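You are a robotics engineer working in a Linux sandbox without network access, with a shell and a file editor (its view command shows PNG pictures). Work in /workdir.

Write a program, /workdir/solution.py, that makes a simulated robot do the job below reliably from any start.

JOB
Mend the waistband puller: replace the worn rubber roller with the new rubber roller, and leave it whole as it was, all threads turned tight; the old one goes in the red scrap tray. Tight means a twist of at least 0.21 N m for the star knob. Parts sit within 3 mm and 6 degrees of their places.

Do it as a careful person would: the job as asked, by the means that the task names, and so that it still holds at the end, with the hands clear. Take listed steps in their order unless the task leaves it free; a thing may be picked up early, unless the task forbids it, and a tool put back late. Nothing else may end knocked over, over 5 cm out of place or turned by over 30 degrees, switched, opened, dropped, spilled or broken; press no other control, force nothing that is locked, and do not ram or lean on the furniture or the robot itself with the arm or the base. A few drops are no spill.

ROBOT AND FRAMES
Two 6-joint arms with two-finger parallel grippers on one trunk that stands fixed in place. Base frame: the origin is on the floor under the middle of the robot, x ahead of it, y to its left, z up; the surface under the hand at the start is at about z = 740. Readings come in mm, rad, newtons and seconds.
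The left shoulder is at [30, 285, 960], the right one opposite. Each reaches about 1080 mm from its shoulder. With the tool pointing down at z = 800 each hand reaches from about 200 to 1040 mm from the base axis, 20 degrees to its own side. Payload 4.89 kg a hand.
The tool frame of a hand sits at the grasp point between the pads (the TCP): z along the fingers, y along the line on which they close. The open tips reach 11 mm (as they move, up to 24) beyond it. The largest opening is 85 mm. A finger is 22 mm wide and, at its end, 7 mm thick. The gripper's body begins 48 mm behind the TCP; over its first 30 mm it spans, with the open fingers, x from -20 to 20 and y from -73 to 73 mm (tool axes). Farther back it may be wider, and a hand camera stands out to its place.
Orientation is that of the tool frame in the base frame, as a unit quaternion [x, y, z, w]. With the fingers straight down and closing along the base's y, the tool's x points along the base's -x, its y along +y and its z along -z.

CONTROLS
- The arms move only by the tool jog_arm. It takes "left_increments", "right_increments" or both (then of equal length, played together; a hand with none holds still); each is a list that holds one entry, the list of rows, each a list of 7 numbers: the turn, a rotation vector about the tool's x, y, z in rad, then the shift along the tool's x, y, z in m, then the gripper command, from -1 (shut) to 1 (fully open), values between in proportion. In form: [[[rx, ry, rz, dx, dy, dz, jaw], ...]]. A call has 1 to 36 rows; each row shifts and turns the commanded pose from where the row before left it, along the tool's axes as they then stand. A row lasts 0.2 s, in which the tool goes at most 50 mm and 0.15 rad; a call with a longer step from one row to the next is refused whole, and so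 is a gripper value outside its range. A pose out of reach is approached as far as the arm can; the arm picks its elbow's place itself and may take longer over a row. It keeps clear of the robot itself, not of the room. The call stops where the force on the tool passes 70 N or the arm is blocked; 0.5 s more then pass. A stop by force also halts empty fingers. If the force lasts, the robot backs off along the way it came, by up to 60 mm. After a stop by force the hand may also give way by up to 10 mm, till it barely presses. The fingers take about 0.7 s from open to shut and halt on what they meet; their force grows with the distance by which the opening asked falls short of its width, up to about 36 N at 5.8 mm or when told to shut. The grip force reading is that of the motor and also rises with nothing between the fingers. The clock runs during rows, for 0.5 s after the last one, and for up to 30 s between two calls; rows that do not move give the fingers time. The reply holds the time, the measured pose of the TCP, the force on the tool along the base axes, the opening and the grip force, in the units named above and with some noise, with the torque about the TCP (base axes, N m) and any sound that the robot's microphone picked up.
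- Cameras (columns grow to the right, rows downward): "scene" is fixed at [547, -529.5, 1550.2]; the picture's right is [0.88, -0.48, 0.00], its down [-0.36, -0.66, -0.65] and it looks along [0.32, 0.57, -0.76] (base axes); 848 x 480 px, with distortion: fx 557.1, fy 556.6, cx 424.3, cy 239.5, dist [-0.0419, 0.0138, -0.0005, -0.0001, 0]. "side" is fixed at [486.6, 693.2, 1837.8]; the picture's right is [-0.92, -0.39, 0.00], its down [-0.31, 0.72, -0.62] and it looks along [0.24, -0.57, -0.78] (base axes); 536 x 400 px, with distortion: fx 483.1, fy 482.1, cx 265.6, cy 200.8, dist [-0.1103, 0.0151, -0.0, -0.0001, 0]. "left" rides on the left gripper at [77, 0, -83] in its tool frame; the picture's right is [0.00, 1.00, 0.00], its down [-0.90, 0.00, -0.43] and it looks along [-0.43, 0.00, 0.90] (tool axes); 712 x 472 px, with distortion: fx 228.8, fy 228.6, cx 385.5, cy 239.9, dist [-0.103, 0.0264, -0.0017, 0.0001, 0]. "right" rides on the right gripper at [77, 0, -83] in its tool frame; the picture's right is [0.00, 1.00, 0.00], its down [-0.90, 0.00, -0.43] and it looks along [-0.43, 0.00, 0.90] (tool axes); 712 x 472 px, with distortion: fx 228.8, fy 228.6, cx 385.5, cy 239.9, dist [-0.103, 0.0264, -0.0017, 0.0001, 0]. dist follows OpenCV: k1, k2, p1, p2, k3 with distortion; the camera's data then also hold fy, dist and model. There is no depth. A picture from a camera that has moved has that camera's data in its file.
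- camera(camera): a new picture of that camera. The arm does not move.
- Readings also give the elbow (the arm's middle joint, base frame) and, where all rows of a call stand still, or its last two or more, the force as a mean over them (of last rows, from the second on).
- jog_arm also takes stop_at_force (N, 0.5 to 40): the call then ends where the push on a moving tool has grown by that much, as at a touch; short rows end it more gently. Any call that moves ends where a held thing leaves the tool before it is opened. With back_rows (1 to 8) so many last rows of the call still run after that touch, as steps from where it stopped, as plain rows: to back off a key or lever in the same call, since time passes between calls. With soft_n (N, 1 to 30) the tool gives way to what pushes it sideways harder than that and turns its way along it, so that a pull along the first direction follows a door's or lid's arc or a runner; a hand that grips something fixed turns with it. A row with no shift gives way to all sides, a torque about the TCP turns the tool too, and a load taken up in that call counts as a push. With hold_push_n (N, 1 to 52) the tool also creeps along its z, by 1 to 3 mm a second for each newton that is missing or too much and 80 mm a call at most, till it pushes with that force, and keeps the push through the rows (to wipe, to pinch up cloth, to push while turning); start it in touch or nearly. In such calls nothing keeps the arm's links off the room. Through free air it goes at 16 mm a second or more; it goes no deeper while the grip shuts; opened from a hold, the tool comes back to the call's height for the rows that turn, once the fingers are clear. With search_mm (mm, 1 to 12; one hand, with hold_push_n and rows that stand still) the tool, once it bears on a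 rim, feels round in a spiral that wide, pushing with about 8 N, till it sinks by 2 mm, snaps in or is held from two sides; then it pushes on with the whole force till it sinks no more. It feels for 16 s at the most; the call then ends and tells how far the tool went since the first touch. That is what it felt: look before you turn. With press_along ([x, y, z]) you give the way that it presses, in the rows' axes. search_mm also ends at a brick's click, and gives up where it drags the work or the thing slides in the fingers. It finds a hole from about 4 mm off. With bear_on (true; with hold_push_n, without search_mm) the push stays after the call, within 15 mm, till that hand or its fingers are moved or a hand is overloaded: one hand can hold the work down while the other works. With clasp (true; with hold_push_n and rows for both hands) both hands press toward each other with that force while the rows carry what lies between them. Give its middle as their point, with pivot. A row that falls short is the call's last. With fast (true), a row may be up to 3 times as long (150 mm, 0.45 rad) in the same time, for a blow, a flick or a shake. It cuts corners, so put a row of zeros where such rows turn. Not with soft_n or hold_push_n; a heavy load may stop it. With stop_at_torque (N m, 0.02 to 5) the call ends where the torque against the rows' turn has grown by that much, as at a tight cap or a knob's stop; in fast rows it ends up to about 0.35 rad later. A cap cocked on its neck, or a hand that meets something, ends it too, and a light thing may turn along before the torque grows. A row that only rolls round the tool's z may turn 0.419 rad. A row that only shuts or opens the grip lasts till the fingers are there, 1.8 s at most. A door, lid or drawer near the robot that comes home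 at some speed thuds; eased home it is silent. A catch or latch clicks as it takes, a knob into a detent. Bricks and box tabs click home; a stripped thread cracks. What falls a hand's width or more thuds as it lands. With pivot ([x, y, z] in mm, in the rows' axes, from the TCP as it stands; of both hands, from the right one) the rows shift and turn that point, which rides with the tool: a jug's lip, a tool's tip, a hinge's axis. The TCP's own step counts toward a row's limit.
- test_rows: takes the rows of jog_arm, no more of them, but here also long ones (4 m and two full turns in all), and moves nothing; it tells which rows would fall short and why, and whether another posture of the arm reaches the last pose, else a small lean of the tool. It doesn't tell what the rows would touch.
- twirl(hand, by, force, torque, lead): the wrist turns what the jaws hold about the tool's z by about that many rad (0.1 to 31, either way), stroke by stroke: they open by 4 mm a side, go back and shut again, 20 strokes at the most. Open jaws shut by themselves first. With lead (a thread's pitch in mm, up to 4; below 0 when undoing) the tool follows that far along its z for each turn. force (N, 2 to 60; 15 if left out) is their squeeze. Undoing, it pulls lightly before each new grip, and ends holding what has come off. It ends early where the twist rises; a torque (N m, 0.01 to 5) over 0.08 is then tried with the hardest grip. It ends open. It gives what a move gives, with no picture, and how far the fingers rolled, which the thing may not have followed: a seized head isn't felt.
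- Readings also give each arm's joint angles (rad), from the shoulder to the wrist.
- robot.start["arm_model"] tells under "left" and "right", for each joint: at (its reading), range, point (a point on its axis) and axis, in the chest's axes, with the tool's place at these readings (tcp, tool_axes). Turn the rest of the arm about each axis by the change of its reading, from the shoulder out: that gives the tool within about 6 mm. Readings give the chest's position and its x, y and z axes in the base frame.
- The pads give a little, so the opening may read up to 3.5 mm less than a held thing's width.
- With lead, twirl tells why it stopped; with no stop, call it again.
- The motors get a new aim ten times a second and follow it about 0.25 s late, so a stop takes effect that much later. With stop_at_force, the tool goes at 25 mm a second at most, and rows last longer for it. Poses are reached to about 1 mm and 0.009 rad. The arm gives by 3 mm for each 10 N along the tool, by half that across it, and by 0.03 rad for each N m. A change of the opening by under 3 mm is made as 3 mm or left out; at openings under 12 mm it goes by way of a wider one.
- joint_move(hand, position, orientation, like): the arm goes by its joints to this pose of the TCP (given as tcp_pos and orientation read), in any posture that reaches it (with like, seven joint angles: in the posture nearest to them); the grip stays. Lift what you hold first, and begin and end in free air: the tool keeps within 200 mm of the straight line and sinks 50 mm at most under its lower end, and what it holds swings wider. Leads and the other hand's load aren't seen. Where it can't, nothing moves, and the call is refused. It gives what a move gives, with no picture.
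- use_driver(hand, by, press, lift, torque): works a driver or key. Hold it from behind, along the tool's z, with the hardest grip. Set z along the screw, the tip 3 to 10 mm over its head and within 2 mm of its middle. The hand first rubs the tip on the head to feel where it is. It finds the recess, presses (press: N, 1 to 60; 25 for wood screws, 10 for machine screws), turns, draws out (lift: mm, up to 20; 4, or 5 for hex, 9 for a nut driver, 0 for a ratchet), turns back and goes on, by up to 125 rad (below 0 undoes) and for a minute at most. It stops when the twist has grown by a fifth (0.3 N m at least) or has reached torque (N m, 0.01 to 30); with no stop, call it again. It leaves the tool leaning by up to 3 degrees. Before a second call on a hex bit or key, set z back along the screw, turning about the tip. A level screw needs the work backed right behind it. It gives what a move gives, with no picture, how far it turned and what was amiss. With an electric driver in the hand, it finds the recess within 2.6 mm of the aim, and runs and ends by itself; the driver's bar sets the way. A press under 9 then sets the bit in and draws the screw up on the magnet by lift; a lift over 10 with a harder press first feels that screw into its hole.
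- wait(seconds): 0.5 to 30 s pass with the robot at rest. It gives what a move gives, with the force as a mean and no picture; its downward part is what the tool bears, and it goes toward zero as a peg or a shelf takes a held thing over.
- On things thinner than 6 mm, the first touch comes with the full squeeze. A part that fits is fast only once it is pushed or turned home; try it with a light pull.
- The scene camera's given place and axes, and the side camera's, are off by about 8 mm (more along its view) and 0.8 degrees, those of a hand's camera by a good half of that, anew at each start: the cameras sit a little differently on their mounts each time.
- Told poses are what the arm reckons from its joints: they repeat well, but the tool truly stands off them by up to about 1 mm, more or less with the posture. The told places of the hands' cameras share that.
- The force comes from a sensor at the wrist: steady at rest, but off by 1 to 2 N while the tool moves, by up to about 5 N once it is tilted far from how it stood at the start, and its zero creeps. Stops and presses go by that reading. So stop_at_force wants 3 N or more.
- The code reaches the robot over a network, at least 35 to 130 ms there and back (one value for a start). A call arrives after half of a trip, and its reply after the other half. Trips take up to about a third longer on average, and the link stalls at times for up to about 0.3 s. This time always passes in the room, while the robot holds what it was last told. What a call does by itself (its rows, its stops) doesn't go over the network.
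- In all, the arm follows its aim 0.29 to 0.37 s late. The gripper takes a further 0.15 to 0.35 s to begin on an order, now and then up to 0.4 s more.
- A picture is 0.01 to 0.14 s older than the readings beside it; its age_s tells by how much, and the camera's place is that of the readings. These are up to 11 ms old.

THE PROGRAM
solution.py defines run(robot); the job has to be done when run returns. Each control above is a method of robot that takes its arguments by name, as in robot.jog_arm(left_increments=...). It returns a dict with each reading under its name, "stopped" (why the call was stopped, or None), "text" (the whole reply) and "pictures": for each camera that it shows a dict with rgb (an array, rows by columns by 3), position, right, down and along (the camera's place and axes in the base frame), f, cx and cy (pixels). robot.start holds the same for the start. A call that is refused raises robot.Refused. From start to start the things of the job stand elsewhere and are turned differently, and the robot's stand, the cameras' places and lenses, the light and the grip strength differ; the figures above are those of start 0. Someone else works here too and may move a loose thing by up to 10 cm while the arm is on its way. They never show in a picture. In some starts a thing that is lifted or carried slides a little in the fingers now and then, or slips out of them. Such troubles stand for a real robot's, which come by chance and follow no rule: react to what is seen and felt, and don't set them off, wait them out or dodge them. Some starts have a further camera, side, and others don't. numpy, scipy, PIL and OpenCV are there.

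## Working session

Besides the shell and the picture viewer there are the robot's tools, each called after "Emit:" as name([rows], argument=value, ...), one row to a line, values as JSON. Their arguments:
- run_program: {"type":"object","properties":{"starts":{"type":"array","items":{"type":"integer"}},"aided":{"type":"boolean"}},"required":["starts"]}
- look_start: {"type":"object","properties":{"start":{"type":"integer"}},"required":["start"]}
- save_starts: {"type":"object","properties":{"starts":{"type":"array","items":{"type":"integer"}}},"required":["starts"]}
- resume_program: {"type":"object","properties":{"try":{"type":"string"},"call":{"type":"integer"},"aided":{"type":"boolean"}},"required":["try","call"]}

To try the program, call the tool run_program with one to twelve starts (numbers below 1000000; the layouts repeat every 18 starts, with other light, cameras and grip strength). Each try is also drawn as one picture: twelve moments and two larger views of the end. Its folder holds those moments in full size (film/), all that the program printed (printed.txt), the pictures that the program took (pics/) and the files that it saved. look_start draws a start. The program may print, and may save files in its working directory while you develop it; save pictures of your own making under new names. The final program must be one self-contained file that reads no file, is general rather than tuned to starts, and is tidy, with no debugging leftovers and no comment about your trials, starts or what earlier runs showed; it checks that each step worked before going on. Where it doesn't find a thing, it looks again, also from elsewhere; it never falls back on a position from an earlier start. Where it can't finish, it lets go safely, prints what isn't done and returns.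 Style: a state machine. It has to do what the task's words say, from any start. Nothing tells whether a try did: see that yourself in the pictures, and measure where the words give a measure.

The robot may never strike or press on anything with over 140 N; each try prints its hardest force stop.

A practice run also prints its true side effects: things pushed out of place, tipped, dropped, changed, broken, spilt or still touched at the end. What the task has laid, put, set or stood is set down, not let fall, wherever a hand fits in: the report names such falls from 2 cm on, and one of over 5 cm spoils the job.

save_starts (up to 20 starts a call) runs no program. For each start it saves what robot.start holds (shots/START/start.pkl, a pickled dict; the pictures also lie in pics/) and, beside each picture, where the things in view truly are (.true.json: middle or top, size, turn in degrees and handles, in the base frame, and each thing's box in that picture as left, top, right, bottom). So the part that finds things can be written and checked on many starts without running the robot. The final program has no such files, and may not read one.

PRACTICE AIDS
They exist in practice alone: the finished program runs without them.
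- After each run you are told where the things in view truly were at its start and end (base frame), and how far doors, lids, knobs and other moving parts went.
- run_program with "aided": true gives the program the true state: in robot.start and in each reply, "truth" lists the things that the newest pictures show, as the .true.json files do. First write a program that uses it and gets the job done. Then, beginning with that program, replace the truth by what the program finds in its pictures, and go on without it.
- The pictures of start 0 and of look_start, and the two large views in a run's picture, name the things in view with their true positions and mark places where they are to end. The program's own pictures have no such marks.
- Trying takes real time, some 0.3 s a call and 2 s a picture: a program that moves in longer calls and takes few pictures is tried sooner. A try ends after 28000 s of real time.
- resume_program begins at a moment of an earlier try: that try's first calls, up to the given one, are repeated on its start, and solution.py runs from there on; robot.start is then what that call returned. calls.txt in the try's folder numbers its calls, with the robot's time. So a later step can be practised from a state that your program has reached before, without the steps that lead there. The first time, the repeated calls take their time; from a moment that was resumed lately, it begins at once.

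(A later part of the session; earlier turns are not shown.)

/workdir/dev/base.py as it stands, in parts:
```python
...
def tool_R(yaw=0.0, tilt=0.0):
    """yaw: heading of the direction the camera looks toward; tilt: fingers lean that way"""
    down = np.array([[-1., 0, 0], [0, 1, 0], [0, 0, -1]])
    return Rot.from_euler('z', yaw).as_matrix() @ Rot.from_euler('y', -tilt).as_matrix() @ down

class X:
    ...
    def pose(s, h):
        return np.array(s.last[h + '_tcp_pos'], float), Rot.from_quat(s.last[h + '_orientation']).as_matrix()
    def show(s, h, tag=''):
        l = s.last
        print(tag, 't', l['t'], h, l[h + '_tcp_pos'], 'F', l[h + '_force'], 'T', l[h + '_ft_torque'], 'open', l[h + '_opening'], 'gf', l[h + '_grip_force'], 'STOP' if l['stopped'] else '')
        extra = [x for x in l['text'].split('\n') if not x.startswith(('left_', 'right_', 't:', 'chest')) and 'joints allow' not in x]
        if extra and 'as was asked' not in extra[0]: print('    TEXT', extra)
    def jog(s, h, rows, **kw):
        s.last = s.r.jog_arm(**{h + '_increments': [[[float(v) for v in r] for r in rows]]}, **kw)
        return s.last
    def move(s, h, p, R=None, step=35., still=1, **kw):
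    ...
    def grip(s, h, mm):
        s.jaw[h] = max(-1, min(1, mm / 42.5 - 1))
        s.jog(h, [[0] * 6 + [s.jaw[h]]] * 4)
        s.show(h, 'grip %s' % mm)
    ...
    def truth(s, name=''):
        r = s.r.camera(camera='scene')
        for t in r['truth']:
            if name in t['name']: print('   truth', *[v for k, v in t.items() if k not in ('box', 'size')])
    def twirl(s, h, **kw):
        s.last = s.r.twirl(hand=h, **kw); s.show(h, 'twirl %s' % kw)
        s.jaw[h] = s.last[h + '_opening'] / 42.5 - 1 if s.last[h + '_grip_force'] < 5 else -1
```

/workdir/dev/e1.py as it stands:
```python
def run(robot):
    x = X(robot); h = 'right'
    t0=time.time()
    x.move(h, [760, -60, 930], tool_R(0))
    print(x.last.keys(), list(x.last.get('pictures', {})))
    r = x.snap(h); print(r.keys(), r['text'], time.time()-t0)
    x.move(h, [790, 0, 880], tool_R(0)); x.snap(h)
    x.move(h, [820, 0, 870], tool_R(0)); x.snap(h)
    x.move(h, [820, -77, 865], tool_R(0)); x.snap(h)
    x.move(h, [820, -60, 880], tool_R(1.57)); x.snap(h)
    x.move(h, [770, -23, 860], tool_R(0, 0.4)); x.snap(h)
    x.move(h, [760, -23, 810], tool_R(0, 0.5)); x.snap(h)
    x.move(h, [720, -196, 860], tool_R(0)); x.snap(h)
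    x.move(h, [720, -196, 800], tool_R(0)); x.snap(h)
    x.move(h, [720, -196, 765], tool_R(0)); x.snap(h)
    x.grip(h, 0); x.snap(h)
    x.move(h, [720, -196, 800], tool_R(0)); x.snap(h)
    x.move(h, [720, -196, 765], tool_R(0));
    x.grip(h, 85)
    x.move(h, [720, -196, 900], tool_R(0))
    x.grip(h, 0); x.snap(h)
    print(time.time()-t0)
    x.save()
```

View /workdir/v/a.png

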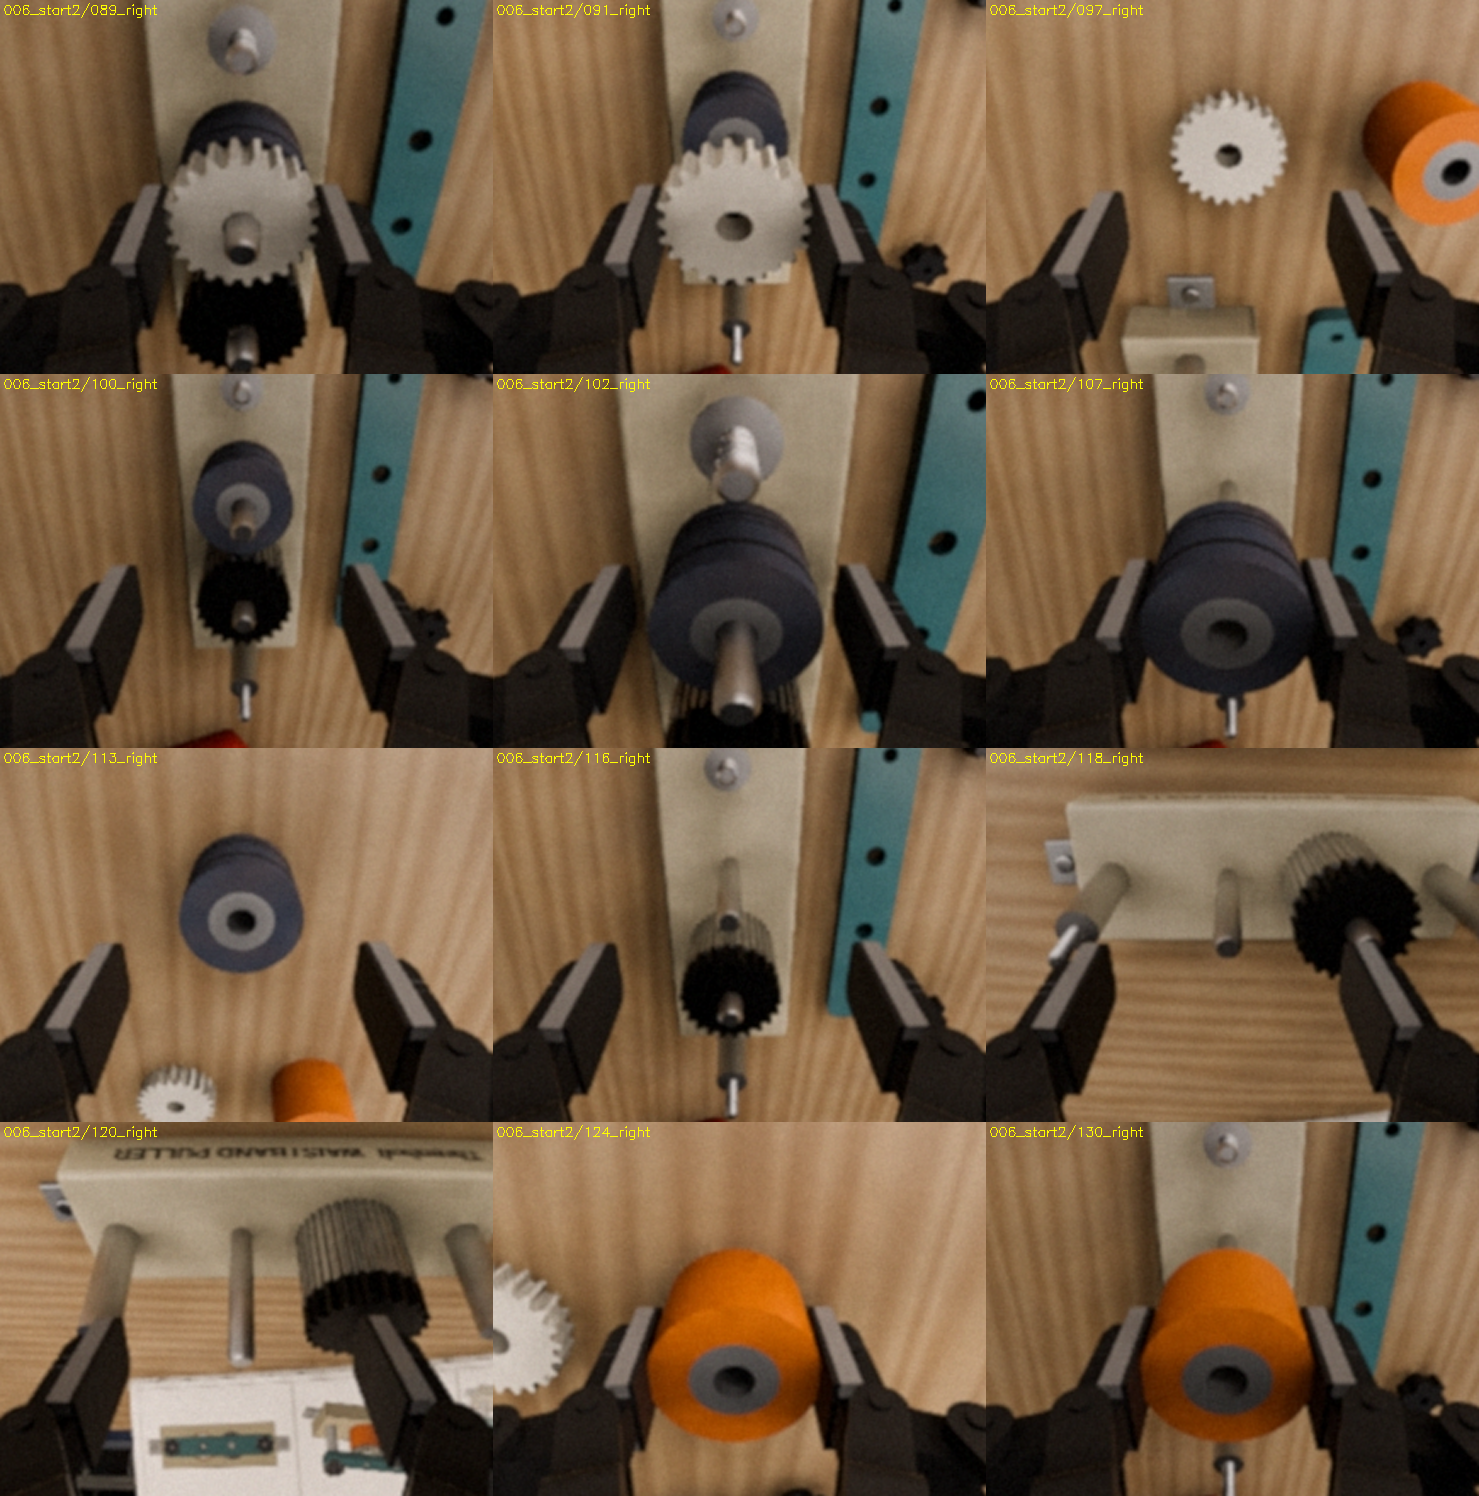

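```bash
cd /workdir; cat > dev/e6.py <<'EOF'
def run(robot):
    x = X(robot); h = 'right'
    Y = tool_R(np.pi/2)
    def rd():
        p, R = x.pose(h); return '%s %s' % (p, Rot.from_matrix(Y.T @ R).as_rotvec() * 1000)
    def rel(d, n=1, still=2, **kw):
        v = Y.T @ np.array(d, float) / 1000 / n
        x.jog(h, [[0, 0, 0, *v, -1]] * n + [[0] * 6 + [-1]] * still, **kw)
    print(rd())
    for ax in (0, 1):
      for sg in (1, -1):
        for i in range(5):
            d = [0, 0, 0]; d[ax] = 0.3 * sg
            rel(d); print(d, rd())
    for d in ([10,0,0],[-10,0,0],[0,10,0],[0,-10,0],[0,0,20],[0,0,-20]):
        rel(d); print(d, rd())
    x.last = robot.wait(seconds=2); print('wait', rd())
    for off in ([0,0],[1,0],[1.6,0],[2.2,0],[3,0],[-1,0],[-1.6,0],[-2.2,0],[0,1],[0,1.6],[0,2.2],[0,-1],[0,-1.6]):
        rel([*off, 0]); a = rd()
        rel([0, 0, -24], n=12, stop_at_force=6)
        print(off, a, '->', rd(), x.last[h + '_force'], x.last[h + '_ft_torque'], 'STOP' if x.last['stopped'] else '')
        rel([0, 0, 862 - x.pose(h)[0][2]], n=3)
        rel([-off[0], -off[1], 0])
    x.truth('new')
EOF
cat dev/base.py dev/e6.py > solution.py
```

```text
(no output)
```

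Emit:
resume_program(try="006_start2", call=113, aided=true)

```text
start 2: the program ran to its end; ended at 682 s after 80 calls; force stops 0; side effects: wp roller is still touched; picture: runs/007_start2/film.png
truly, at the start (base frame, mm): new rubber roller middle [720.0, -196.0, 758.0], turned 79.0 degrees; nylon gear middle [820.0, -23.0, 806.0], turned -90.0 degrees; bearing plate middle [820.0, 0.0, 818.0], turned -90.0 degrees; star knob middle [820.0, 77.0, 832.0], turned -90.0 degrees; star knob middle [820.0, -77.0, 832.0], turned -90.0 degrees; worn rubber roller middle [820.0, -23.0, 782.0], turned -90.0 degrees; red scrap tray top [851.0, 300.0, 744.0], turned -63.0 degrees; red scrap tray middle [851.0, 300.0, 755.0], turned -63.0 degrees
truly, at the end (base frame, mm): new rubber roller middle [820.0, -24.0, 846.0], turned 79.0 degrees; nylon gear middle [800.0, -191.0, 746.0], turned -91.0 degrees; bearing plate middle [740.0, 0.0, 745.0], turned -90.0 degrees; star knob middle [690.0, 90.0, 749.0], turned -90.0 degrees; star knob middle [690.0, -91.0, 749.0], turned -91.0 degrees; worn rubber roller middle [760.0, -331.0, 758.0], turned -90.0 degrees; red scrap tray top [851.0, 300.0, 744.0], turned -63.0 degrees; puller leaflet middle [1127.0, 86.0, 873.0], turned -82.0 degrees; red scrap tray middle [851.0, 300.0, 755.0], turned -63.0 degrees
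.3, 0] [820.3 -22.8 862.2] [-2.83  0.   -2.83]
[0, 0.3, 0] [820.3 -21.3 862.9] [-2.83  0.   -2.83]
[0, -0.3, 0] [820.3 -21.3 862.8] [-2.83  0.   -2.83]
[0, -0.3, 0] [820.4 -22.9 862.5] [-2.83  0.   -2.83]
[0, -0.3, 0] [820.4 -22.9 862.4] [-2.83  0.   -2.83]
[0, -0.3, 0] [820.4 -22.9 862.4] [-2.83  0.   -2.83]
[0, -0.3, 0] [820.4 -22.9 862.4] [-2.83  0.   -2.83]
[10, 0, 0] [829.8 -23.5 862. ] [-2.83  0.   -2.83]
[-10, 0, 0] [819.8 -23.9 862.2] [-5.66  0.   -2.83]
[0, 10, 0] [820.2 -12.9 862.2] [-4.24 -1.41 -2.83]
[0, -10, 0] [820.  -23.3 862.8] [-2.83  0.   -2.83]
[0, 0, 20] [820.5 -23.2 882.7] [-2.83  0.   -2.83]
[0, 0, -20] [820.6 -23.1 862.5] [-2.83  0.   -2.83]
wait [820.7 -23.1 862.6] [-2.83  0.   -2.83]
[0, 0] [820.7 -23.1 862.6] [-2.83  0.   -2.83] -> [820.3 -23.1 838.6] [-2.83  0.   -2.83] [0.1, 0.7, -0.6] [-0.13, 0.04, 0.0] 
[1, 0] [821.2 -23.7 862.3] [-2.83  0.   -2.83] -> [821.  -22.8 855.2] [-7.07 -1.41 -2.83] [-0.9, 1.8, -2.2] [-0.19, 0.16, 0.01] STOP
[1.6, 0] [821.6 -23.  863.4] [-2.83  0.   -2.83] -> [821.  -22.7 856.1] [-4.24 -1.41 -2.83] [-0.9, 1.0, -0.8] [-0.12, 0.08, 0.02] STOP
[2.2, 0] [822.4 -23.4 862.1] [-2.83  0.   -2.83] -> [822.4 -23.5 857.5] [-4.24 -1.41 -2.83] [0.9, 0.6, 0.1] [-0.09, 0.15, -0.01] STOP
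[3, 0] [823.5 -23.2 861.6] [-5.66  0.   -2.83] -> [823.8 -23.  857.5] [-2.83  0.   -2.83] [0.6, 1.2, 0.2] [-0.18, 0.09, 0.01] STOP
[-1, 0] [819.5 -22.8 861.7] [-2.83  0.   -2.83] -> [819.7 -22.9 838. ] [-2.83  0.   -2.83] [0.8, 0.7, -0.8] [-0.12, 0.13, -0.01] 
[-1.6, 0] [818.5 -23.1 861.9] [-2.83  0.   -2.83] -> [819.4 -23.2 838.5] [-1.41 -4.24 -2.83] [3.2, 4.1, 0.9] [-0.2, 0.11, 0.01] 
[-2.2, 0] [818.2 -23.5 861.8] [-4.24 -1.41 -2.83] -> [819.1 -22.9 854.6] [ 1.41 -1.41 -2.83] [1.7, 1.8, -2.1] [-0.08, 0.03, 0.01] STOP
[0, 1] [820.  -22.1 863.2] [ 1.41 -1.41 -2.83] -> [820.  -21.8 839.7] [ 1.41 -1.41 -2.83] [0.7, 0.8, -0.3] [-0.13, 0.14, 0.0] 
[0, 1.6] [820.7 -21.5 861.7] [-0.   -2.83 -2.83] -> [820.3 -21.9 855.7] [ 0.    0.   -2.83] [0.4, -0.4, -1.1] [-0.15, 0.18, 0.02] STOP
[0, 2.2] [820.  -20.8 862.4] [ 1.41 -1.41 -2.83] -> [820.2 -20.7 857.4] [ 1.41 -1.41 -2.83] [0.8, 0.3, 0.9] [-0.07, 0.09, 0.01] STOP
[0, -1] [820.1 -24.  861.8] [ 1.41 -1.41 -2.83] -> [820.3 -23.2 838.6] [-5.66  2.83 -2.83] [-2.0, 3.7, 0.3] [-0.14, 0.08, 0.0] 
[0, -1.6] [820.6 -24.7 861.2] [-4.24  4.24 -2.83] -> [820.8 -24.7 857.2] [-4.24  4.24 -2.83] [0.9, 0.4, 0.2] [-0.08, 0.15, 0.01] STOP
   truth new rubber roller [820.0, -24.0, 846.0] 79.0 0 [828.0, 865.0]
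```

```bash
cd /workdir; head -30 runs/007_start2/printed.txt
```

```text
[820.2 -22.9 862.1] [-5.66  0.   -2.83]
[0.3, 0, 0] [820.3 -22.9 862.3] [-2.83  0.   -2.83]
[0.3, 0, 0] [821.  -23.3 862.6] [-2.83  0.   -2.83]
[0.3, 0, 0] [820.9 -23.3 862.7] [-2.83  0.   -2.83]
[0.3, 0, 0] [821.  -23.3 862.7] [-2.83  0.   -2.83]
[0.3, 0, 0] [822.3 -23.  862.1] [-2.83  0.   -2.83]
[-0.3, 0, 0] [822.2 -23.  862.1] [-2.83  0.   -2.83]
[-0.3, 0, 0] [821.  -23.3 862.8] [-2.83  0.   -2.83]
[-0.3, 0, 0] [821.  -23.3 862.8] [-2.83  0.   -2.83]
[-0.3, 0, 0] [821.  -23.3 862.8] [-2.83  0.   -2.83]
[-0.3, 0, 0] [820.3 -22.7 862.2] [-2.83  0.   -2.83]
[0, 0.3, 0] [820.3 -22.8 862.2] [-2.83  0.   -2.83]
[0, 0.3, 0] [820.3 -22.8 862.2] [-2.83  0.   -2.83]
[0, 0.3, 0] [820.3 -22.8 862.2] [-2.83  0.   -2.83]
[0, 0.3, 0] [820.3 -22.8 862.2] [-2.83  0.   -2.83]
[0, 0.3, 0] [820.3 -21.3 862.9] [-2.83  0.   -2.83]
[0, -0.3, 0] [820.3 -21.3 862.8] [-2.83  0.   -2.83]
[0, -0.3, 0] [820.4 -22.9 862.5] [-2.83  0.   -2.83]
[0, -0.3, 0] [820.4 -22.9 862.4] [-2.83  0.   -2.83]
[0, -0.3, 0] [820.4 -22.9 862.4] [-2.83  0.   -2.83]
[0, -0.3, 0] [820.4 -22.9 862.4] [-2.83  0.   -2.83]
[10, 0, 0] [829.8 -23.5 862. ] [-2.83  0.   -2.83]
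[-10, 0, 0] [819.8 -23.9 862.2] [-5.66  0.   -2.83]
[0, 10, 0] [820.2 -12.9 862.2] [-4.24 -1.41 -2.83]
[0, -10, 0] [820.  -23.3 862.8] [-2.83  0.   -2.83]
[0, 0, 20] [820.5 -23.2 882.7] [-2.83  0.   -2.83]
[0, 0, -20] [820.6 -23.1 862.5] [-2.83  0.   -2.83]
wait [820.7 -23.1 862.6] [-2.83  0.   -2.83]
[0, 0] [820.7 -23.1 862.6] [-2.83  0.   -2.83] -> [820.3 -23.1 838.6] [-2.83  0.   -2.83] [0.1, 0.7, -0.6] [-0.13, 0.04, 0.0] 
[1, 0] [821.2 -23.7 862.3] [-2.83  0.   -2.83] -> [821.  -22.8 855.2] [-7.07 -1.41 -2.83] [-0.9, 1.8, -2.2] [-0.19, 0.16, 0.01] STOP
```

```bash
cd /workdir; cat > dev/e7.py <<'EOF'
def run(robot):
    x = X(robot); h = 'right'
    Y = tool_R(np.pi/2)
    def search(push=10, mm=4, n=3, **kw):
        x.jog(h, [[0] * 6 + [-1]] * n, hold_push_n=push, search_mm=mm, **kw); x.show(h, 'search')
    for off in ([2.5, 0], [-2, 2], [0, -3]):
        x.move(h, [820 + off[0], -23 + off[1], 860], Y)
        search()
        x.move(h, [820, -23, 865], Y, step=10)
    x.move(h, [820, -23, 860], Y); search()
    x.truth('new')
    x.grip(h, 62); x.move(h, [820, -23, 880], Y); x.truth('new')
    # gear
    x.move(h, [800, -190, 880], Y); x.move(h, [800, -190, 763.5], Y); x.grip(h, 0)
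    x.move(h, [800, -190, 880], Y); x.move(h, [820, -23, 880], Y)
    for off in ([2.5, 0], [-2, 2]):
        x.move(h, [820 + off[0], -23 + off[1], 850], Y)
        search(); x.truth('gear')
        if off[1] == 0: x.move(h, [820, -23, 855], Y, step=10)
    x.grip(h, 62); x.move(h, [820, -23, 880], Y); x.truth('gear')
    # plate
    x.grip(h, 50)
    x.move(h, [740, 0, 880], Y); x.move(h, [740, 0, 765], Y); x.grip(h, 0)
    x.move(h, [740, 0, 880], Y); x.move(h, [820, 0, 880], Y)
    for off in ([0, 0, 0], [2.5, 0, 0], [-2, 2, 0], [0, 0, 0.01], [0, 0, -0.02], [0,0,0]):
        x.move(h, [820 + off[0], 0 + off[1], 864], tool_R(np.pi/2 + off[2]))
        search(); x.truth('plate')
        x.move(h, x.pose(h)[0] * [1, 1, 0] + [0, 0, 866], step=10)
    x.move(h, [820, 0, 864], Y); search()
    x.grip(h, 50); x.move(h, [820, 0, 880], Y); x.truth('plate')
    # knob
    x.move(h, [690, -90, 880], tool_R(0)); x.move(h, [690, -90, 767], tool_R(0)); x.grip(h, 0)
    x.move(h, [690, -90, 880], tool_R(0)); x.move(h, [820, -77, 880], tool_R(0))
    x.truth('knob')
EOF
cat dev/base.py dev/e7.py > solution.py
```

```text
(no output)
```

Emit:
resume_program(try="006_start2", call=113, aided=true)

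```text
start 2: the program ran to its end; ended at 761 s after 71 calls; force stops 0; side effects: wp knob1 is still touched; picture: runs/008_start2/film.png
truly, at the start (base frame, mm): new rubber roller middle [720.0, -196.0, 758.0], turned 79.0 degrees; nylon gear middle [820.0, -23.0, 806.0], turned -90.0 degrees; bearing plate middle [820.0, 0.0, 818.0], turned -90.0 degrees; star knob middle [820.0, 77.0, 832.0], turned -90.0 degrees; star knob middle [820.0, -77.0, 832.0], turned -90.0 degrees; worn rubber roller middle [820.0, -23.0, 782.0], turned -90.0 degrees; red scrap tray top [851.0, 300.0, 744.0], turned -63.0 degrees; red scrap tray middle [851.0, 300.0, 755.0], turned -63.0 degrees
truly, at the end (base frame, mm): new rubber roller middle [820.0, -24.0, 782.0], turned 77.0 degrees; nylon gear middle [820.0, -23.0, 806.0], turned -91.0 degrees; bearing plate middle [820.0, 0.0, 818.0], turned -90.0 degrees; star knob middle [690.0, 90.0, 749.0], turned -90.0 degrees; star knob middle [820.0, -77.0, 864.0], turned -91.0 degrees; worn rubber roller middle [760.0, -331.0, 758.0], turned -90.0 degrees; red scrap tray top [851.0, 300.0, 744.0], turned -63.0 degrees; red scrap tray middle [851.0, 300.0, 755.0], turned -63.0 degrees; puller leaflet middle [1127.0, 86.0, 873.0], turned -82.0 degrees
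0, 823.0]
move [818.9  -0.6 866. ] t 696.3 right [818.8, -1.2, 866.3] F [0.9, 0.1, -3.0] T [-0.02, 0.14, -0.02] open 32.0 gf 36.1 
move [820.   0. 864.] t 697.4 right [819.9, 0.0, 864.8] F [0.8, -0.7, -1.6] T [0.06, 0.13, 0.0] open 32.0 gf 35.4 
search t 717.1 right [820.0, -1.5, 835.5] F [4.7, -0.1, 6.9] T [-0.07, 0.3, -0.67] open 32.0 gf 36.6 
    TEXT ['the right tool went since the first touch: [0.0, -1.5, -1.3]']
   truth bearing plate [820.0, -1.0, 818.0] -89.0 0 [813.0, 823.0]
move [820.   -1.5 866. ] t 718.9 right [818.0, 0.0, 861.5] F [0.8, 0.4, -1.7] T [-0.09, 0.12, -0.03] open 32.0 gf 35.3 
move [820.   0. 864.] t 720.0 right [820.5, -0.2, 864.1] F [0.5, 1.7, -1.4] T [-0.27, 0.09, -0.02] open 32.0 gf 36.1 
search t 739.0 right [820.8, -0.3, 835.6] F [-15.5, -2.9, 8.4] T [-0.05, 0.05, -0.82] open 32.4 gf 35.6 
    TEXT ['the right tool went since the first touch: [0.3, 0.0, 0.2]']
   truth bearing plate [821.0, 0.0, 818.0] -90.0 1 [813.0, 824.0]
move [820.8  -0.3 866. ] t 740.8 right [823.9, -0.4, 862.3] F [0.6, 0.2, -2.0] T [-0.05, 0.1, -0.02] open 32.0 gf 35.3 
move [820.   0. 864.] t 741.9 right [820.6, -0.4, 863.9] F [1.6, 0.9, -2.0] T [-0.14, 0.25, -0.04] open 32.0 gf 35.9 
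search t 747.2 right [820.3, 0.3, 835.5] F [0.4, 1.2, 0.8] T [-0.08, 0.07, 0.01] open 32.0 gf 35.8 STOP
    TEXT ['the right tool went since the first touch: [-0.7, 0.5, -15.9]', 'stopped in row 3 (right hand): it sank and bears again, or is held from two sides; the commanded pose is now the measured one']
grip 50 t 749.1 right [820.3, 0.4, 835.5] F [0.5, 0.8, -0.4] T [-0.12, 0.09, 0.0] open 50.4 gf 0.1 
move [820.   0. 880.] t 750.4 right [820.2, 0.4, 880.2] F [0.9, 0.8, -0.6] T [-0.14, 0.13, -0.02] open 50.4 gf 0.0 
   truth bearing plate [820.0, 0.0, 818.0] -90.0 0 [813.0, 823.0]
move [690. -90. 880.] t 753.9 right [690.0, -90.6, 879.9] F [0.0, 0.2, 0.0] T [-0.04, 0.04, -0.01] open 50.4 gf 0.0 
move [690. -90. 767.] t 755.6 right [690.1, -90.4, 766.9] F [0.3, 0.8, 0.1] T [-0.13, 0.06, -0.01] open 50.4 gf 0.1 
grip 0 t 757.5 right [690.0, -90.4, 767.2] F [0.5, 0.1, 0.0] T [-0.04, 0.09, -0.01] open 31.3 gf 35.9 
move [690. -90. 880.] t 759.2 right [689.6, -89.8, 879.7] F [0.6, -0.1, -0.2] T [-0.02, 0.12, -0.01] open 31.3 gf 35.6 
move [820. -77. 880.] t 760.9 right [820.1, -77.4, 880.7] F [0.2, 1.1, -0.4] T [-0.2, 0.04, -0.02] open 31.3 gf 35.8 
   truth star knob [690.0, 90.0, 749.0] -90.0 0 [740.0, 759.0]
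   truth star knob [820.0, -77.0, 864.0] -91.0 1 [854.0, 873.0]
```

```bash
cd /workdir; grep -v "^move\|^grip" runs/008_start2/printed.txt | cut -c1-330; tail -2 runs/008_start2/calls.txt
```

```text
search t 571.2 right [820.1, -22.9, 797.7] F [1.6, 0.6, 1.3] T [-0.19, 0.15, 0.0] open 45.3 gf 34.9 STOP
    TEXT ['the right tool went since the first touch: [-2.3, 0.1, -59.9]', 'stopped in row 3 (right hand): it sank and bears again, or is held from two sides; the commanded pose is now the measured one']
search t 583.0 right [819.8, -22.4, 797.6] F [0.3, 1.0, 0.1] T [-0.12, 0.06, 0.02] open 45.3 gf 35.2 STOP
    TEXT ['the right tool went since the first touch: [1.8, -0.8, -59.9]', 'stopped in row 3 (right hand): it sank and bears again, or is held from two sides; the commanded pose is now the measured one']
search t 594.4 right [820.0, -23.1, 797.4] F [1.1, 0.8, 0.6] T [-0.15, 0.13, -0.01] open 45.3 gf 35.2 STOP
    TEXT ['the right tool went since the first touch: [0.1, 3.2, -60.1]', 'stopped in row 3 (right hand): it sank and bears again, or is held from two sides; the commanded pose is now the measured one']
search t 618.9 right [819.2, -23.1, 796.9] F [7.8, 1.3, 7.4] T [-0.26, 0.32, 0.01] open 44.4 gf 34.0 
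    TEXT ['the right tool went since the first touch: [-0.6, 0.4, -0.4]']
   truth new rubber roller [820.0, -24.0, 782.0] 78.0 1 [764.0, 801.0]
   truth new rubber roller [820.0, -24.0, 782.0] 77.0 0 [764.0, 800.0]
search t 638.9 right [820.6, -21.8, 823.3] F [0.5, 0.3, 0.7] T [-0.06, 0.11, 0.0] open 45.5 gf 35.6 STOP
    TEXT ['the right tool went since the first touch: [-2.4, 1.1, -24.1]', 'stopped in row 3 (right hand): it sank and bears again, or is held from two sides; the commanded pose is now the measured one']
   truth nylon gear [821.0, -23.0, 806.0] -91.0 0 [800.0, 812.0]
search t 646.9 right [819.0, -22.5, 823.3] F [0.2, 0.6, 1.4] T [-0.08, 0.05, 0.01] open 45.5 gf 35.3 STOP
    TEXT ['the right tool went since the first touch: [1.0, -1.6, -24.0]', 'stopped in row 3 (right hand): it sank and bears again, or is held from two sides; the commanded pose is now the measured one']
   truth nylon gear [819.0, -23.0, 806.0] -91.0 0 [800.0, 812.0]
   truth nylon gear [819.0, -23.0, 806.0] -91.0 0 [800.0, 812.0]
search t 669.1 right [819.1, -1.4, 837.2] F [0.7, 1.9, 1.6] T [0.06, 0.24, 0.06] open 32.0 gf 35.8 STOP
    TEXT ['the right tool went since the first touch: [-1.1, -1.3, -0.3]', 'stopped in row 3 (right hand): it sank and bears again, or is held from two sides; the commanded pose is now the measured one']
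   truth bearing plate [819.0, -1.0, 818.0] -90.0 0 [813.0, 823.0]
search t 677.7 right [820.5, -0.5, 837.0] F [0.6, 0.5, 1.3] T [-0.07, 0.1, 0.02] open 32.0 gf 35.2 STOP
    TEXT ['the right tool went since the first touch: [-2.3, -0.5, -20.2]', 'stopped in row 3 (right hand): it sank and bears again, or is held from two sides; the commanded pose is now the measured one']
   truth bearing plate [821.0, 0.0, 818.0] -90.0 0 [813.0, 823.0]
search t 685.9 right [819.1, -0.0, 836.9] F [1.2, 0.3, 0.5] T [0.08, 0.13, 0.03] open 32.0 gf 35.6 STOP
    TEXT ['the right tool went since the first touch: [0.5, -2.2, -20.1]', 'stopped in row 3 (right hand): it sank and bears again, or is held from two sides; the commanded pose is now the measured one']
   truth bearing plate [819.0, 1.0, 818.0] -90.0 0 [813.0, 823.0]
search t 694.8 right [818.9, -0.6, 836.7] F [0.7, 1.5, 0.1] T [-0.22, 0.1, 0.0] open 32.0 gf 36.2 STOP
    TEXT ['the right tool went since the first touch: [-1.2, -0.7, 0.0]', 'stopped in row 3 (right hand): it sank and bears again, or is held from two sides; the commanded pose is now the measured one']
   truth bearing plate [819.0, 0.0, 818.0] -90.0 0 [813.0, 823.0]
search t 717.1 right [820.0, -1.5, 835.5] F [4.7, -0.1, 6.9] T [-0.07, 0.3, -0.67] open 32.0 gf 36.6 
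    TEXT ['the right tool went since the first touch: [0.0, -1.5, -1.3]']
   truth bearing plate [820.0, -1.0, 818.0] -89.0 0 [813.0, 823.0]
search t 739.0 right [820.8, -0.3, 835.6] F [-15.5, -2.9, 8.4] T [-0.05, 0.05, -0.82] open 32.4 gf 35.6 
    TEXT ['the right tool went since the first touch: [0.3, 0.0, 0.2]']
   truth bearing plate [821.0, 0.0, 818.0] -90.0 1 [813.0, 824.0]
search t 747.2 right [820.3, 0.3, 835.5] F [0.4, 1.2, 0.8] T [-0.08, 0.07, 0.01] open 32.0 gf 35.8 STOP
    TEXT ['the right tool went since the first touch: [-0.7, 0.5, -15.9]', 'stopped in row 3 (right hand): it sank and bears again, or is held from two sides; the commanded pose is now the measured one']
   truth bearing plate [820.0, 0.0, 818.0] -90.0 0 [813.0, 823.0]
   truth star knob [690.0, 90.0, 749.0] -90.0 0 [740.0, 759.0]
   truth star knob [820.0, -77.0, 864.0] -91.0 1 [854.0, 873.0]
183 760.9 s jog_arm
184 761.0 s camera
```

```bash
cd /workdir; cat > dev/e8.py <<'EOF'
def run(robot):
    x = X(robot); h = 'right'
    Y = tool_R(0)
    def rel(d, n=1, still=2, **kw):
        v = Y.T @ np.array(d, float) / 1000 / n
        x.jog(h, [[0, 0, 0, *v, -1]] * n + [[0] * 6 + [-1]] * still, **kw)
    def search(push=10, mm=4, n=3, **kw):
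        x.jog(h, [[0] * 6 + [-1]] * n, hold_push_n=push, search_mm=mm, **kw); x.show(h, 'search')
    x.move(h, [820, -77, 866], Y)
    for off in ([4,0],[2.5,0],[1.5,0],[-1.5,0],[0,1.5],[0,0]):
        rel([*off, 0]); a = x.pose(h)[0]
        rel([0, 0, -16], n=8, stop_at_force=6); x.show(h, '%s %s' % (off, a))
        rel([0, 0, 866 - x.pose(h)[0][2]], n=3)
        rel([-off[0], -off[1], 0])
    rel([2.5, 0, 0]); rel([0, 0, -16], n=8, stop_at_force=6); x.show(h)
    search(); x.truth('knob')
    for i in range(5):
        x.twirl(h, by=31, force=30, lead=1.0, torque=0.3); x.truth('knob')
        if x.last['stopped']: break
    x.grip(h, 0)
    for tq in (0.15, 0.25, 0.35):
        x.jog(h, [[0, 0, 0.02, 0, 0, 0, -1]] * 15, stop_at_torque=tq); x.show(h, 'turn %s' % tq); print(x.last[h + '_joint angles']); x.truth('knob')
EOF
cat dev/base.py dev/e8.py > solution.py
```

```text
(no output)
```

Emit:
resume_program(try="008_start2", call=183, aided=true)

```text
start 2: the program ran to its end; ended at 994 s after 42 calls; force stops 0; side effects: wp knob1 is still touched; picture: runs/009_start2/film.png
truly, at the start (base frame, mm): new rubber roller middle [720.0, -196.0, 758.0], turned 79.0 degrees; nylon gear middle [820.0, -23.0, 806.0], turned -90.0 degrees; bearing plate middle [820.0, 0.0, 818.0], turned -90.0 degrees; star knob middle [820.0, 77.0, 832.0], turned -90.0 degrees; star knob middle [820.0, -77.0, 832.0], turned -90.0 degrees; worn rubber roller middle [820.0, -23.0, 782.0], turned -90.0 degrees; red scrap tray top [851.0, 300.0, 744.0], turned -63.0 degrees; red scrap tray middle [851.0, 300.0, 755.0], turned -63.0 degrees
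truly, at the end (base frame, mm): new rubber roller middle [820.0, -24.0, 782.0], turned 77.0 degrees; nylon gear middle [820.0, -23.0, 806.0], turned -91.0 degrees; bearing plate middle [820.0, 0.0, 818.0], turned -90.0 degrees; star knob middle [690.0, 90.0, 749.0], turned -90.0 degrees; star knob middle [820.0, -77.0, 832.0], turned -95.0 degrees; worn rubber roller middle [760.0, -331.0, 758.0], turned -90.0 degrees; red scrap tray top [851.0, 300.0, 744.0], turned -63.0 degrees; red scrap tray middle [851.0, 300.0, 755.0], turned -63.0 degrees; puller leaflet middle [1127.0, 86.0, 873.0], turned -82.0 degrees
tar knob [690.0, 90.0, 749.0] -90.0 0 [740.0, 759.0]
   truth star knob [820.0, -77.0, 838.0] -91.0 0 [829.0, 848.0]
twirl {'by': 31, 'force': 30, 'lead': 1.0, 'torque': 0.3} t 881.0 right [819.9, -77.0, 854.2] F [0.1, 0.7, -0.1] T [-0.12, 0.03, 0.01] open 46.0 gf 0.1 
    TEXT ['fingers rolled: 18.151', 'strokes: 7']
   truth star knob [690.0, 90.0, 749.0] -90.0 0 [740.0, 759.0]
   truth star knob [820.0, -77.0, 836.0] -51.0 0 [826.0, 845.0]
twirl {'by': 31, 'force': 30, 'lead': 1.0, 'torque': 0.3} t 950.8 right [819.9, -77.0, 851.7] F [0.9, 0.8, 0.2] T [-0.13, 0.15, -0.01] open 47.1 gf 0.0 
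    TEXT ['fingers rolled: 15.708', 'strokes: 6']
   truth star knob [690.0, 90.0, 749.0] -90.0 0 [740.0, 759.0]
   truth star knob [820.0, -77.0, 833.0] 130.0 0 [824.0, 843.0]
twirl {'by': 31, 'force': 30, 'lead': 1.0, 'torque': 0.3} t 988.1 right [819.8, -76.9, 852.2] F [1.0, 0.5, 0.4] T [-0.1, 0.16, 0.01] open 46.5 gf 0.1 STOP
    TEXT ['fingers rolled: 3.613', 'strokes: 4', 'stopped: the twist at the wrist rose to the torque asked for']
   truth star knob [690.0, 90.0, 749.0] -90.0 0 [740.0, 759.0]
   truth star knob [820.0, -77.0, 832.0] -92.0 0 [823.0, 842.0]
grip 0 t 990.5 right [819.8, -76.9, 852.2] F [0.2, 0.0, 1.1] T [0.25, 0.08, -0.05] open 30.4 gf 35.6 
turn 0.15 t 991.5 right [819.8, -76.9, 852.2] F [2.0, 1.1, 0.2] T [-0.5, 0.26, -0.25] open 30.4 gf 35.0 STOP
    TEXT ['stopped in row 3 (right hand): the torque grew by the amount asked; the commanded pose is now the measured one']
[0.262, 0.955, 0.0, 0.902, 1.857, 1.566, 0.562]
   truth star knob [690.0, 90.0, 749.0] -90.0 0 [740.0, 759.0]
   truth star knob [820.0, -77.0, 832.0] -93.0 0 [823.0, 842.0]
turn 0.25 t 992.6 right [819.8, -76.9, 852.2] F [2.0, 1.5, 0.9] T [-0.52, 0.24, -0.22] open 30.4 gf 35.9 STOP
    TEXT ['stopped in row 3 (right hand): the torque grew by the amount asked; the commanded pose is now the measured one']
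[0.262, 0.956, 0.0, 0.902, 1.855, 1.566, 0.574]
   truth star knob [690.0, 90.0, 749.0] -90.0 0 [740.0, 759.0]
   truth star knob [820.0, -77.0, 832.0] -94.0 0 [823.0, 842.0]
turn 0.35 t 993.9 right [819.8, -76.8, 852.1] F [1.3, 0.8, 1.0] T [0.12, -0.02, -0.22] open 30.4 gf 35.2 STOP
    TEXT ['stopped in row 4 (right hand): the torque grew by the amount asked; the commanded pose is now the measured one']
[0.262, 0.956, 0.0, 0.899, 1.854, 1.567, 0.593]
   truth star knob [690.0, 90.0, 749.0] -90.0 0 [740.0, 759.0]
   truth star knob [820.0, -77.0, 832.0] -95.0 0 [823.0, 842.0]
```

```bash
cd /workdir; grep -v "690.0, 90" runs/009_start2/printed.txt | cut -c1-330 | head -22; tail -2 runs/009_start2/calls.txt
```

```text
move [820. -77. 866.] t 762.0 right [820.1, -77.7, 865.5] F [0.6, 0.7, 0.0] T [-0.11, 0.12, 0.01] open 31.3 gf 36.3 
[4, 0] [823.9 -77.3 865.9] t 765.2 right [824.1, -77.2, 859.6] F [1.0, 0.7, 0.5] T [-0.09, 0.13, 0.01] open 31.3 gf 35.7 STOP
[2.5, 0] [822.6 -77.5 865.7] t 771.3 right [822.9, -77.4, 859.7] F [-0.2, 0.7, 1.2] T [-0.11, 0.05, 0.0] open 31.3 gf 36.0 STOP
[1.5, 0] [822.  -76.6 866.2] t 777.5 right [821.9, -76.8, 859.8] F [1.0, 0.9, 1.0] T [-0.14, 0.17, 0.0] open 31.3 gf 36.1 STOP
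[-1.5, 0] [818.5 -76.8 865.5] t 783.6 right [818.4, -76.7, 859.7] F [0.8, 1.2, 0.1] T [-0.19, 0.11, 0.01] open 31.3 gf 35.7 STOP
[0, 1.5] [819.9 -75.3 865.5] t 789.8 right [820.0, -75.6, 859.0] F [1.0, -0.4, 1.0] T [-0.03, 0.13, -0.01] open 31.3 gf 35.5 STOP
[0, 0] [820.1 -77.  865.9] t 796.0 right [820.0, -76.6, 855.7] F [1.3, 0.9, 0.0] T [-0.08, 0.17, 0.02] open 31.3 gf 35.6 STOP
 t 802.1 right [822.9, -77.1, 859.8] F [1.4, 0.7, 0.6] T [-0.08, 0.19, -0.02] open 31.3 gf 35.4 STOP
search t 811.6 right [820.0, -76.7, 855.3] F [1.6, 1.3, 0.5] T [-0.16, 0.01, -0.01] open 31.3 gf 36.2 STOP
    TEXT ['the right tool went since the first touch: [-2.8, 0.3, -4.2]', 'stopped in row 3 (right hand): it sank and bears again, or is held from two sides; the commanded pose is now the measured one']
   truth star knob [820.0, -77.0, 838.0] -91.0 0 [829.0, 848.0]
twirl {'by': 31, 'force': 30, 'lead': 1.0, 'torque': 0.3} t 881.0 right [819.9, -77.0, 854.2] F [0.1, 0.7, -0.1] T [-0.12, 0.03, 0.01] open 46.0 gf 0.1 
    TEXT ['fingers rolled: 18.151', 'strokes: 7']
   truth star knob [820.0, -77.0, 836.0] -51.0 0 [826.0, 845.0]
twirl {'by': 31, 'force': 30, 'lead': 1.0, 'torque': 0.3} t 950.8 right [819.9, -77.0, 851.7] F [0.9, 0.8, 0.2] T [-0.13, 0.15, -0.01] open 47.1 gf 0.0 
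    TEXT ['fingers rolled: 15.708', 'strokes: 6']
   truth star knob [820.0, -77.0, 833.0] 130.0 0 [824.0, 843.0]
twirl {'by': 31, 'force': 30, 'lead': 1.0, 'torque': 0.3} t 988.1 right [819.8, -76.9, 852.2] F [1.0, 0.5, 0.4] T [-0.1, 0.16, 0.01] open 46.5 gf 0.1 STOP
    TEXT ['fingers rolled: 3.613', 'strokes: 4', 'stopped: the twist at the wrist rose to the torque asked for']
   truth star knob [820.0, -77.0, 832.0] -92.0 0 [823.0, 842.0]
grip 0 t 990.5 right [819.8, -76.9, 852.2] F [0.2, 0.0, 1.1] T [0.25, 0.08, -0.05] open 30.4 gf 35.6 
turn 0.15 t 991.5 right [819.8, -76.9, 852.2] F [2.0, 1.1, 0.2] T [-0.5, 0.26, -0.25] open 30.4 gf 35.0 STOP
224 993.9 s jog_arm
225 993.9 s camera
```

```bash
cd /workdir; cat > dev/cam0.py <<'EOF'
import numpy as np, cv2, pickle, json
np.set_printoptions(precision=2, suppress=True, linewidth=200)
def load(f):
    d=json.load(open(f[:-4]+'.json')); d['rgb']=cv2.imread(f)[...,::-1]; return d
def proj(c,P):
    R=np.array([c['right'],c['down'],c['along']]); q=(np.asarray(P,float)-c['position'])@R.T
    x,y=q[...,0]/q[...,2],q[...,1]/q[...,2]; k1,k2,p1,p2,k3=c['dist']; r=x*x+y*y; g=1+r*(k1+r*(k2+r*k3))
    return np.stack([c['f']*(x*g+2*p1*x*y+p2*(r+2*x*x))+c['cx'],c['fy']*(y*g+p1*(r+2*y*y)+2*p2*x*y)+c['cy']],-1)
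def ray(c,uv):
    K=np.array([[c['f'],0,c['cx']],[0,c['fy'],c['cy']],[0,0,1]])
    n=cv2.undistortPointsIter(np.array(uv,float).reshape(-1,1,2),K,np.array(c['dist'],float),None,None,(3,50,1e-9)).reshape(-1,2)
    return np.c_[n,np.ones(len(n))]@np.array([c['right'],c['down'],c['along']])
def onz(c,uv,z):
    d=ray(c,uv); p=np.array(c['position']); return p+d*((z-p[2])/d[:,2])[:,None]
def ortho(c,x0,x1,y0,y1,z,s):
    X,Y=np.meshgrid(np.arange(x1,x0,-1/s),np.arange(y1,y0,-1/s),indexing='ij')
    uv=proj(c,np.stack([X,Y,X*0+z],-1)).astype(np.float32)
    return cv2.remap(np.ascontiguousarray(c['rgb']),uv[...,0],uv[...,1],cv2.INTER_CUBIC)
EOF
python3 - <<'EOF'
import sys; sys.path.insert(0,'dev')
from cam0 import *
from scipy.spatial.transform import Rotation as Rot
import glob
for f in glob.glob('runs/00[2356]*/shots.pkl'):
    for s in pickle.load(open(f,'rb')):
        for t in s['truth']:
            if 'leaflet' in t['name']: L=t
print(L)
for i in (0,1,2):
  s=pickle.load(open(f'shots/{i}/start.pkl','rb'))
  for h in ('left','right'):
    m=s['arm_model'][h]; A=np.array(m['tool_axes']); p=s['pictures'][h]
    print(h,A@(p['position']-np.array(m['tcp'])-s['chest position']), (A@np.array([p['right'],p['down'],p['along']]).T*1000).ravel())
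ims=[]
for i in range(18):
    c=load(f'shots/{i}/pics/000_scene.png')
    im=ortho(c,400,1350,-550,550,740,0.3).copy()
    for x in range(400,1350,100): cv2.line(im,(0,int((1350-x)*.3)),(8 if x!=1000 else 330,int((1350-x)*.3)),(0,255,0),1)
    cv2.putText(im,str(i),(10,20),0,.6,(255,255,0),2); ims.append(im)
cv2.imwrite('v/a.png',np.vstack([np.hstack(ims[r*5:r*5+5]+[ims[0]*0]*(r*5+5-18)) for r in range(4)])[...,::-1])
EOF
```

```text
{'name': 'puller leaflet', 'centre': [1127.0, 86.0, 873.0], 'size': [420.0, 193.0, 265.0], 'yaw': -82.0, 'tilt': 0, 'foot_top_z': [740.0, 1005.0]}
left [ 76.62  -0.47 -83.09] [   0.8  -903.46 -428.46 1000.      0.91    0.03    0.3  -428.46  903.46]
right [ 76.92  -0.92 -84.08] [   0.9  -903.63 -428.4  1000.      0.96    0.08    0.4  -428.4   903.63]
left [ 76.4   -0.44 -82.9 ] [   0.9  -902.5  -430.8  1000.      1.32   -0.85    1.3  -430.8   902.5 ]
right [ 76.72  -0.79 -84.08] [   0.6  -902.44 -431.   1000.      0.97   -0.71    1.   -431.    902.43]
left [ 76.72  -0.62 -82.98] [   0.9  -903.03 -429.6  1000.      0.78    0.43   -0.   -429.6   903.03]
right [ 76.97  -0.66 -84.23] [   1.   -902.97 -429.64 1000.      0.95    0.34    0.1  -429.64  902.97]
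```

View /workdir/v/a.png

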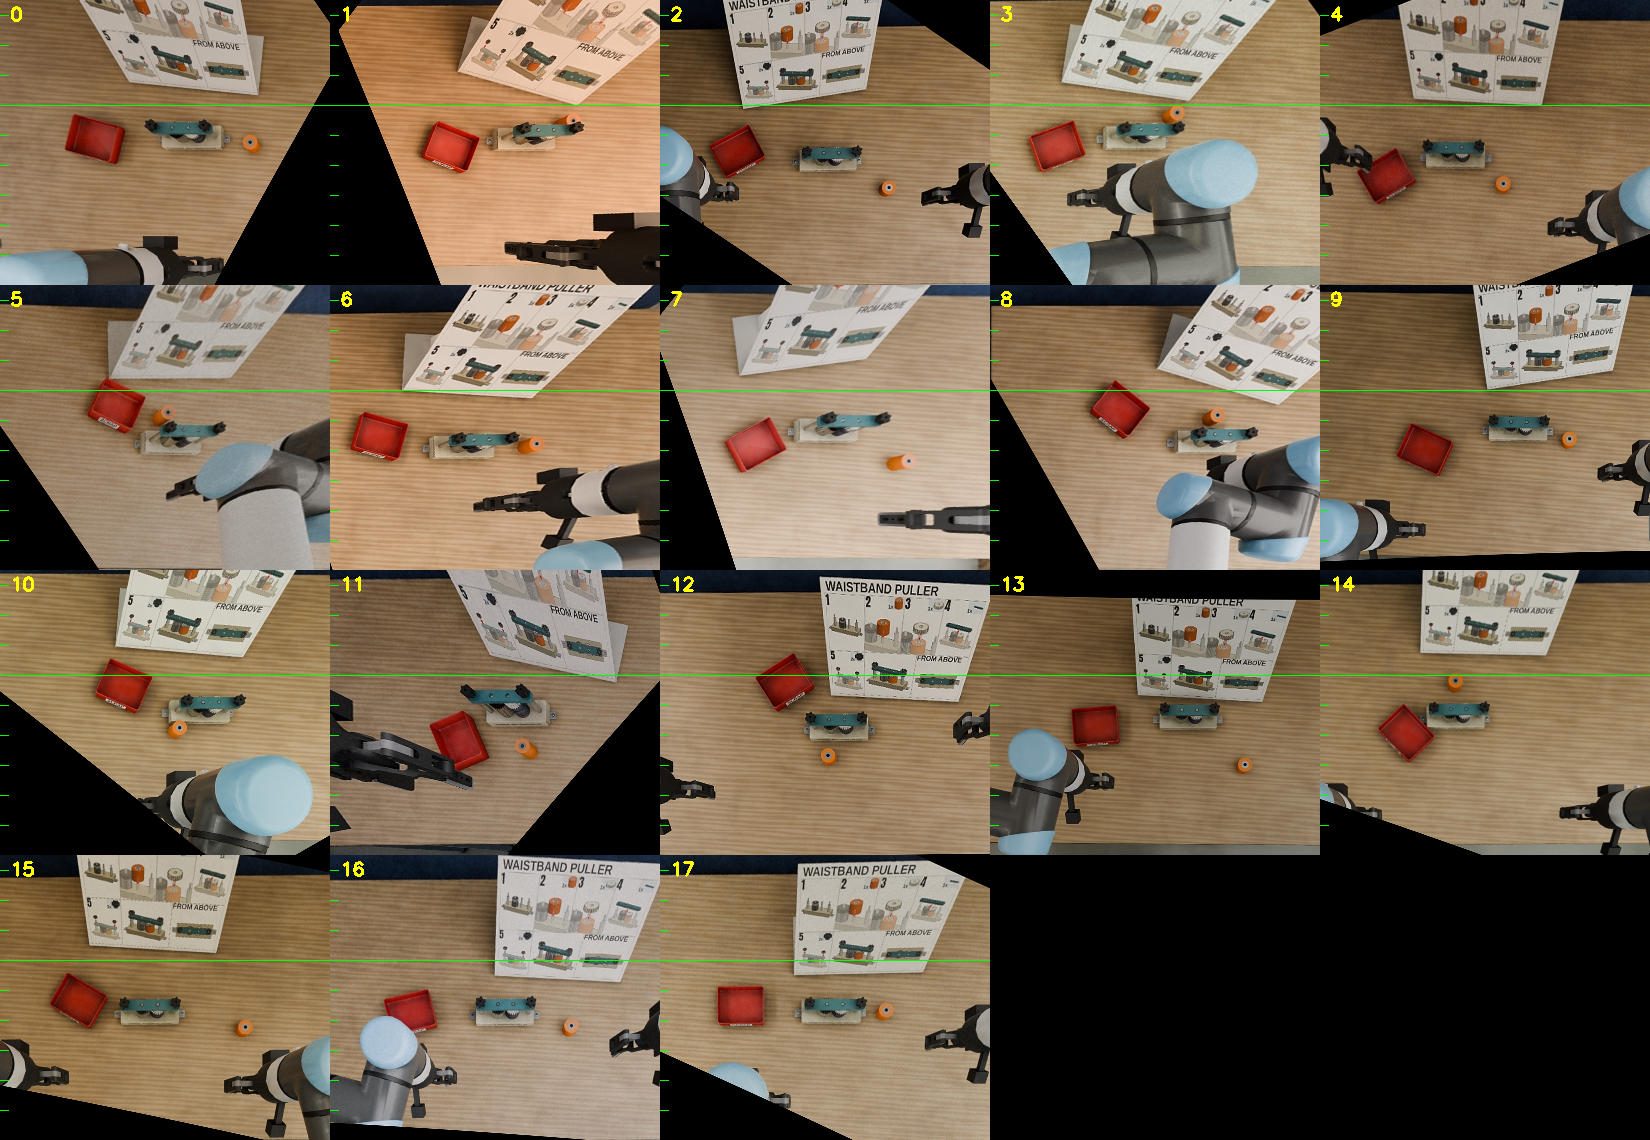

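```bash
cd /workdir; python3 - <<'EOF'
import sys; sys.path.insert(0,'dev')
from cam0 import *
# orthophotos of tops
def o(f,x,y,z,r=30,s=7,ry=None):
    ry=ry or r
    c=load(f); im=ortho(c,x-r,x+r,y-ry,y+ry,z,s); return (255*(im/255.)**0.6).astype(np.uint8)
a=[o('runs/005_start2/pics/033_right.png',690,-90,759),o('runs/004_start2/pics/024_right.png',820,-77,883),o('runs/006_start2/pics/091_right.png',820,-23,859),o('runs/006_start2/pics/124_right.png',720,-196,776)]
b=[o('runs/005_start2/pics/055_right.png',820,0,823,30,7,120),o('runs/005_start2/pics/069_right.png',740,0,855,30,7,120)]
im=np.vstack([np.hstack(a)]+b).copy()
for x in range(0,1680,70):
    for y in range(0,1260,70): cv2.circle(im,(x,y),1,(0,255,0),-1)
cv2.imwrite('v/a.png',im[...,::-1])
EOF
```

```text
(no output)
```

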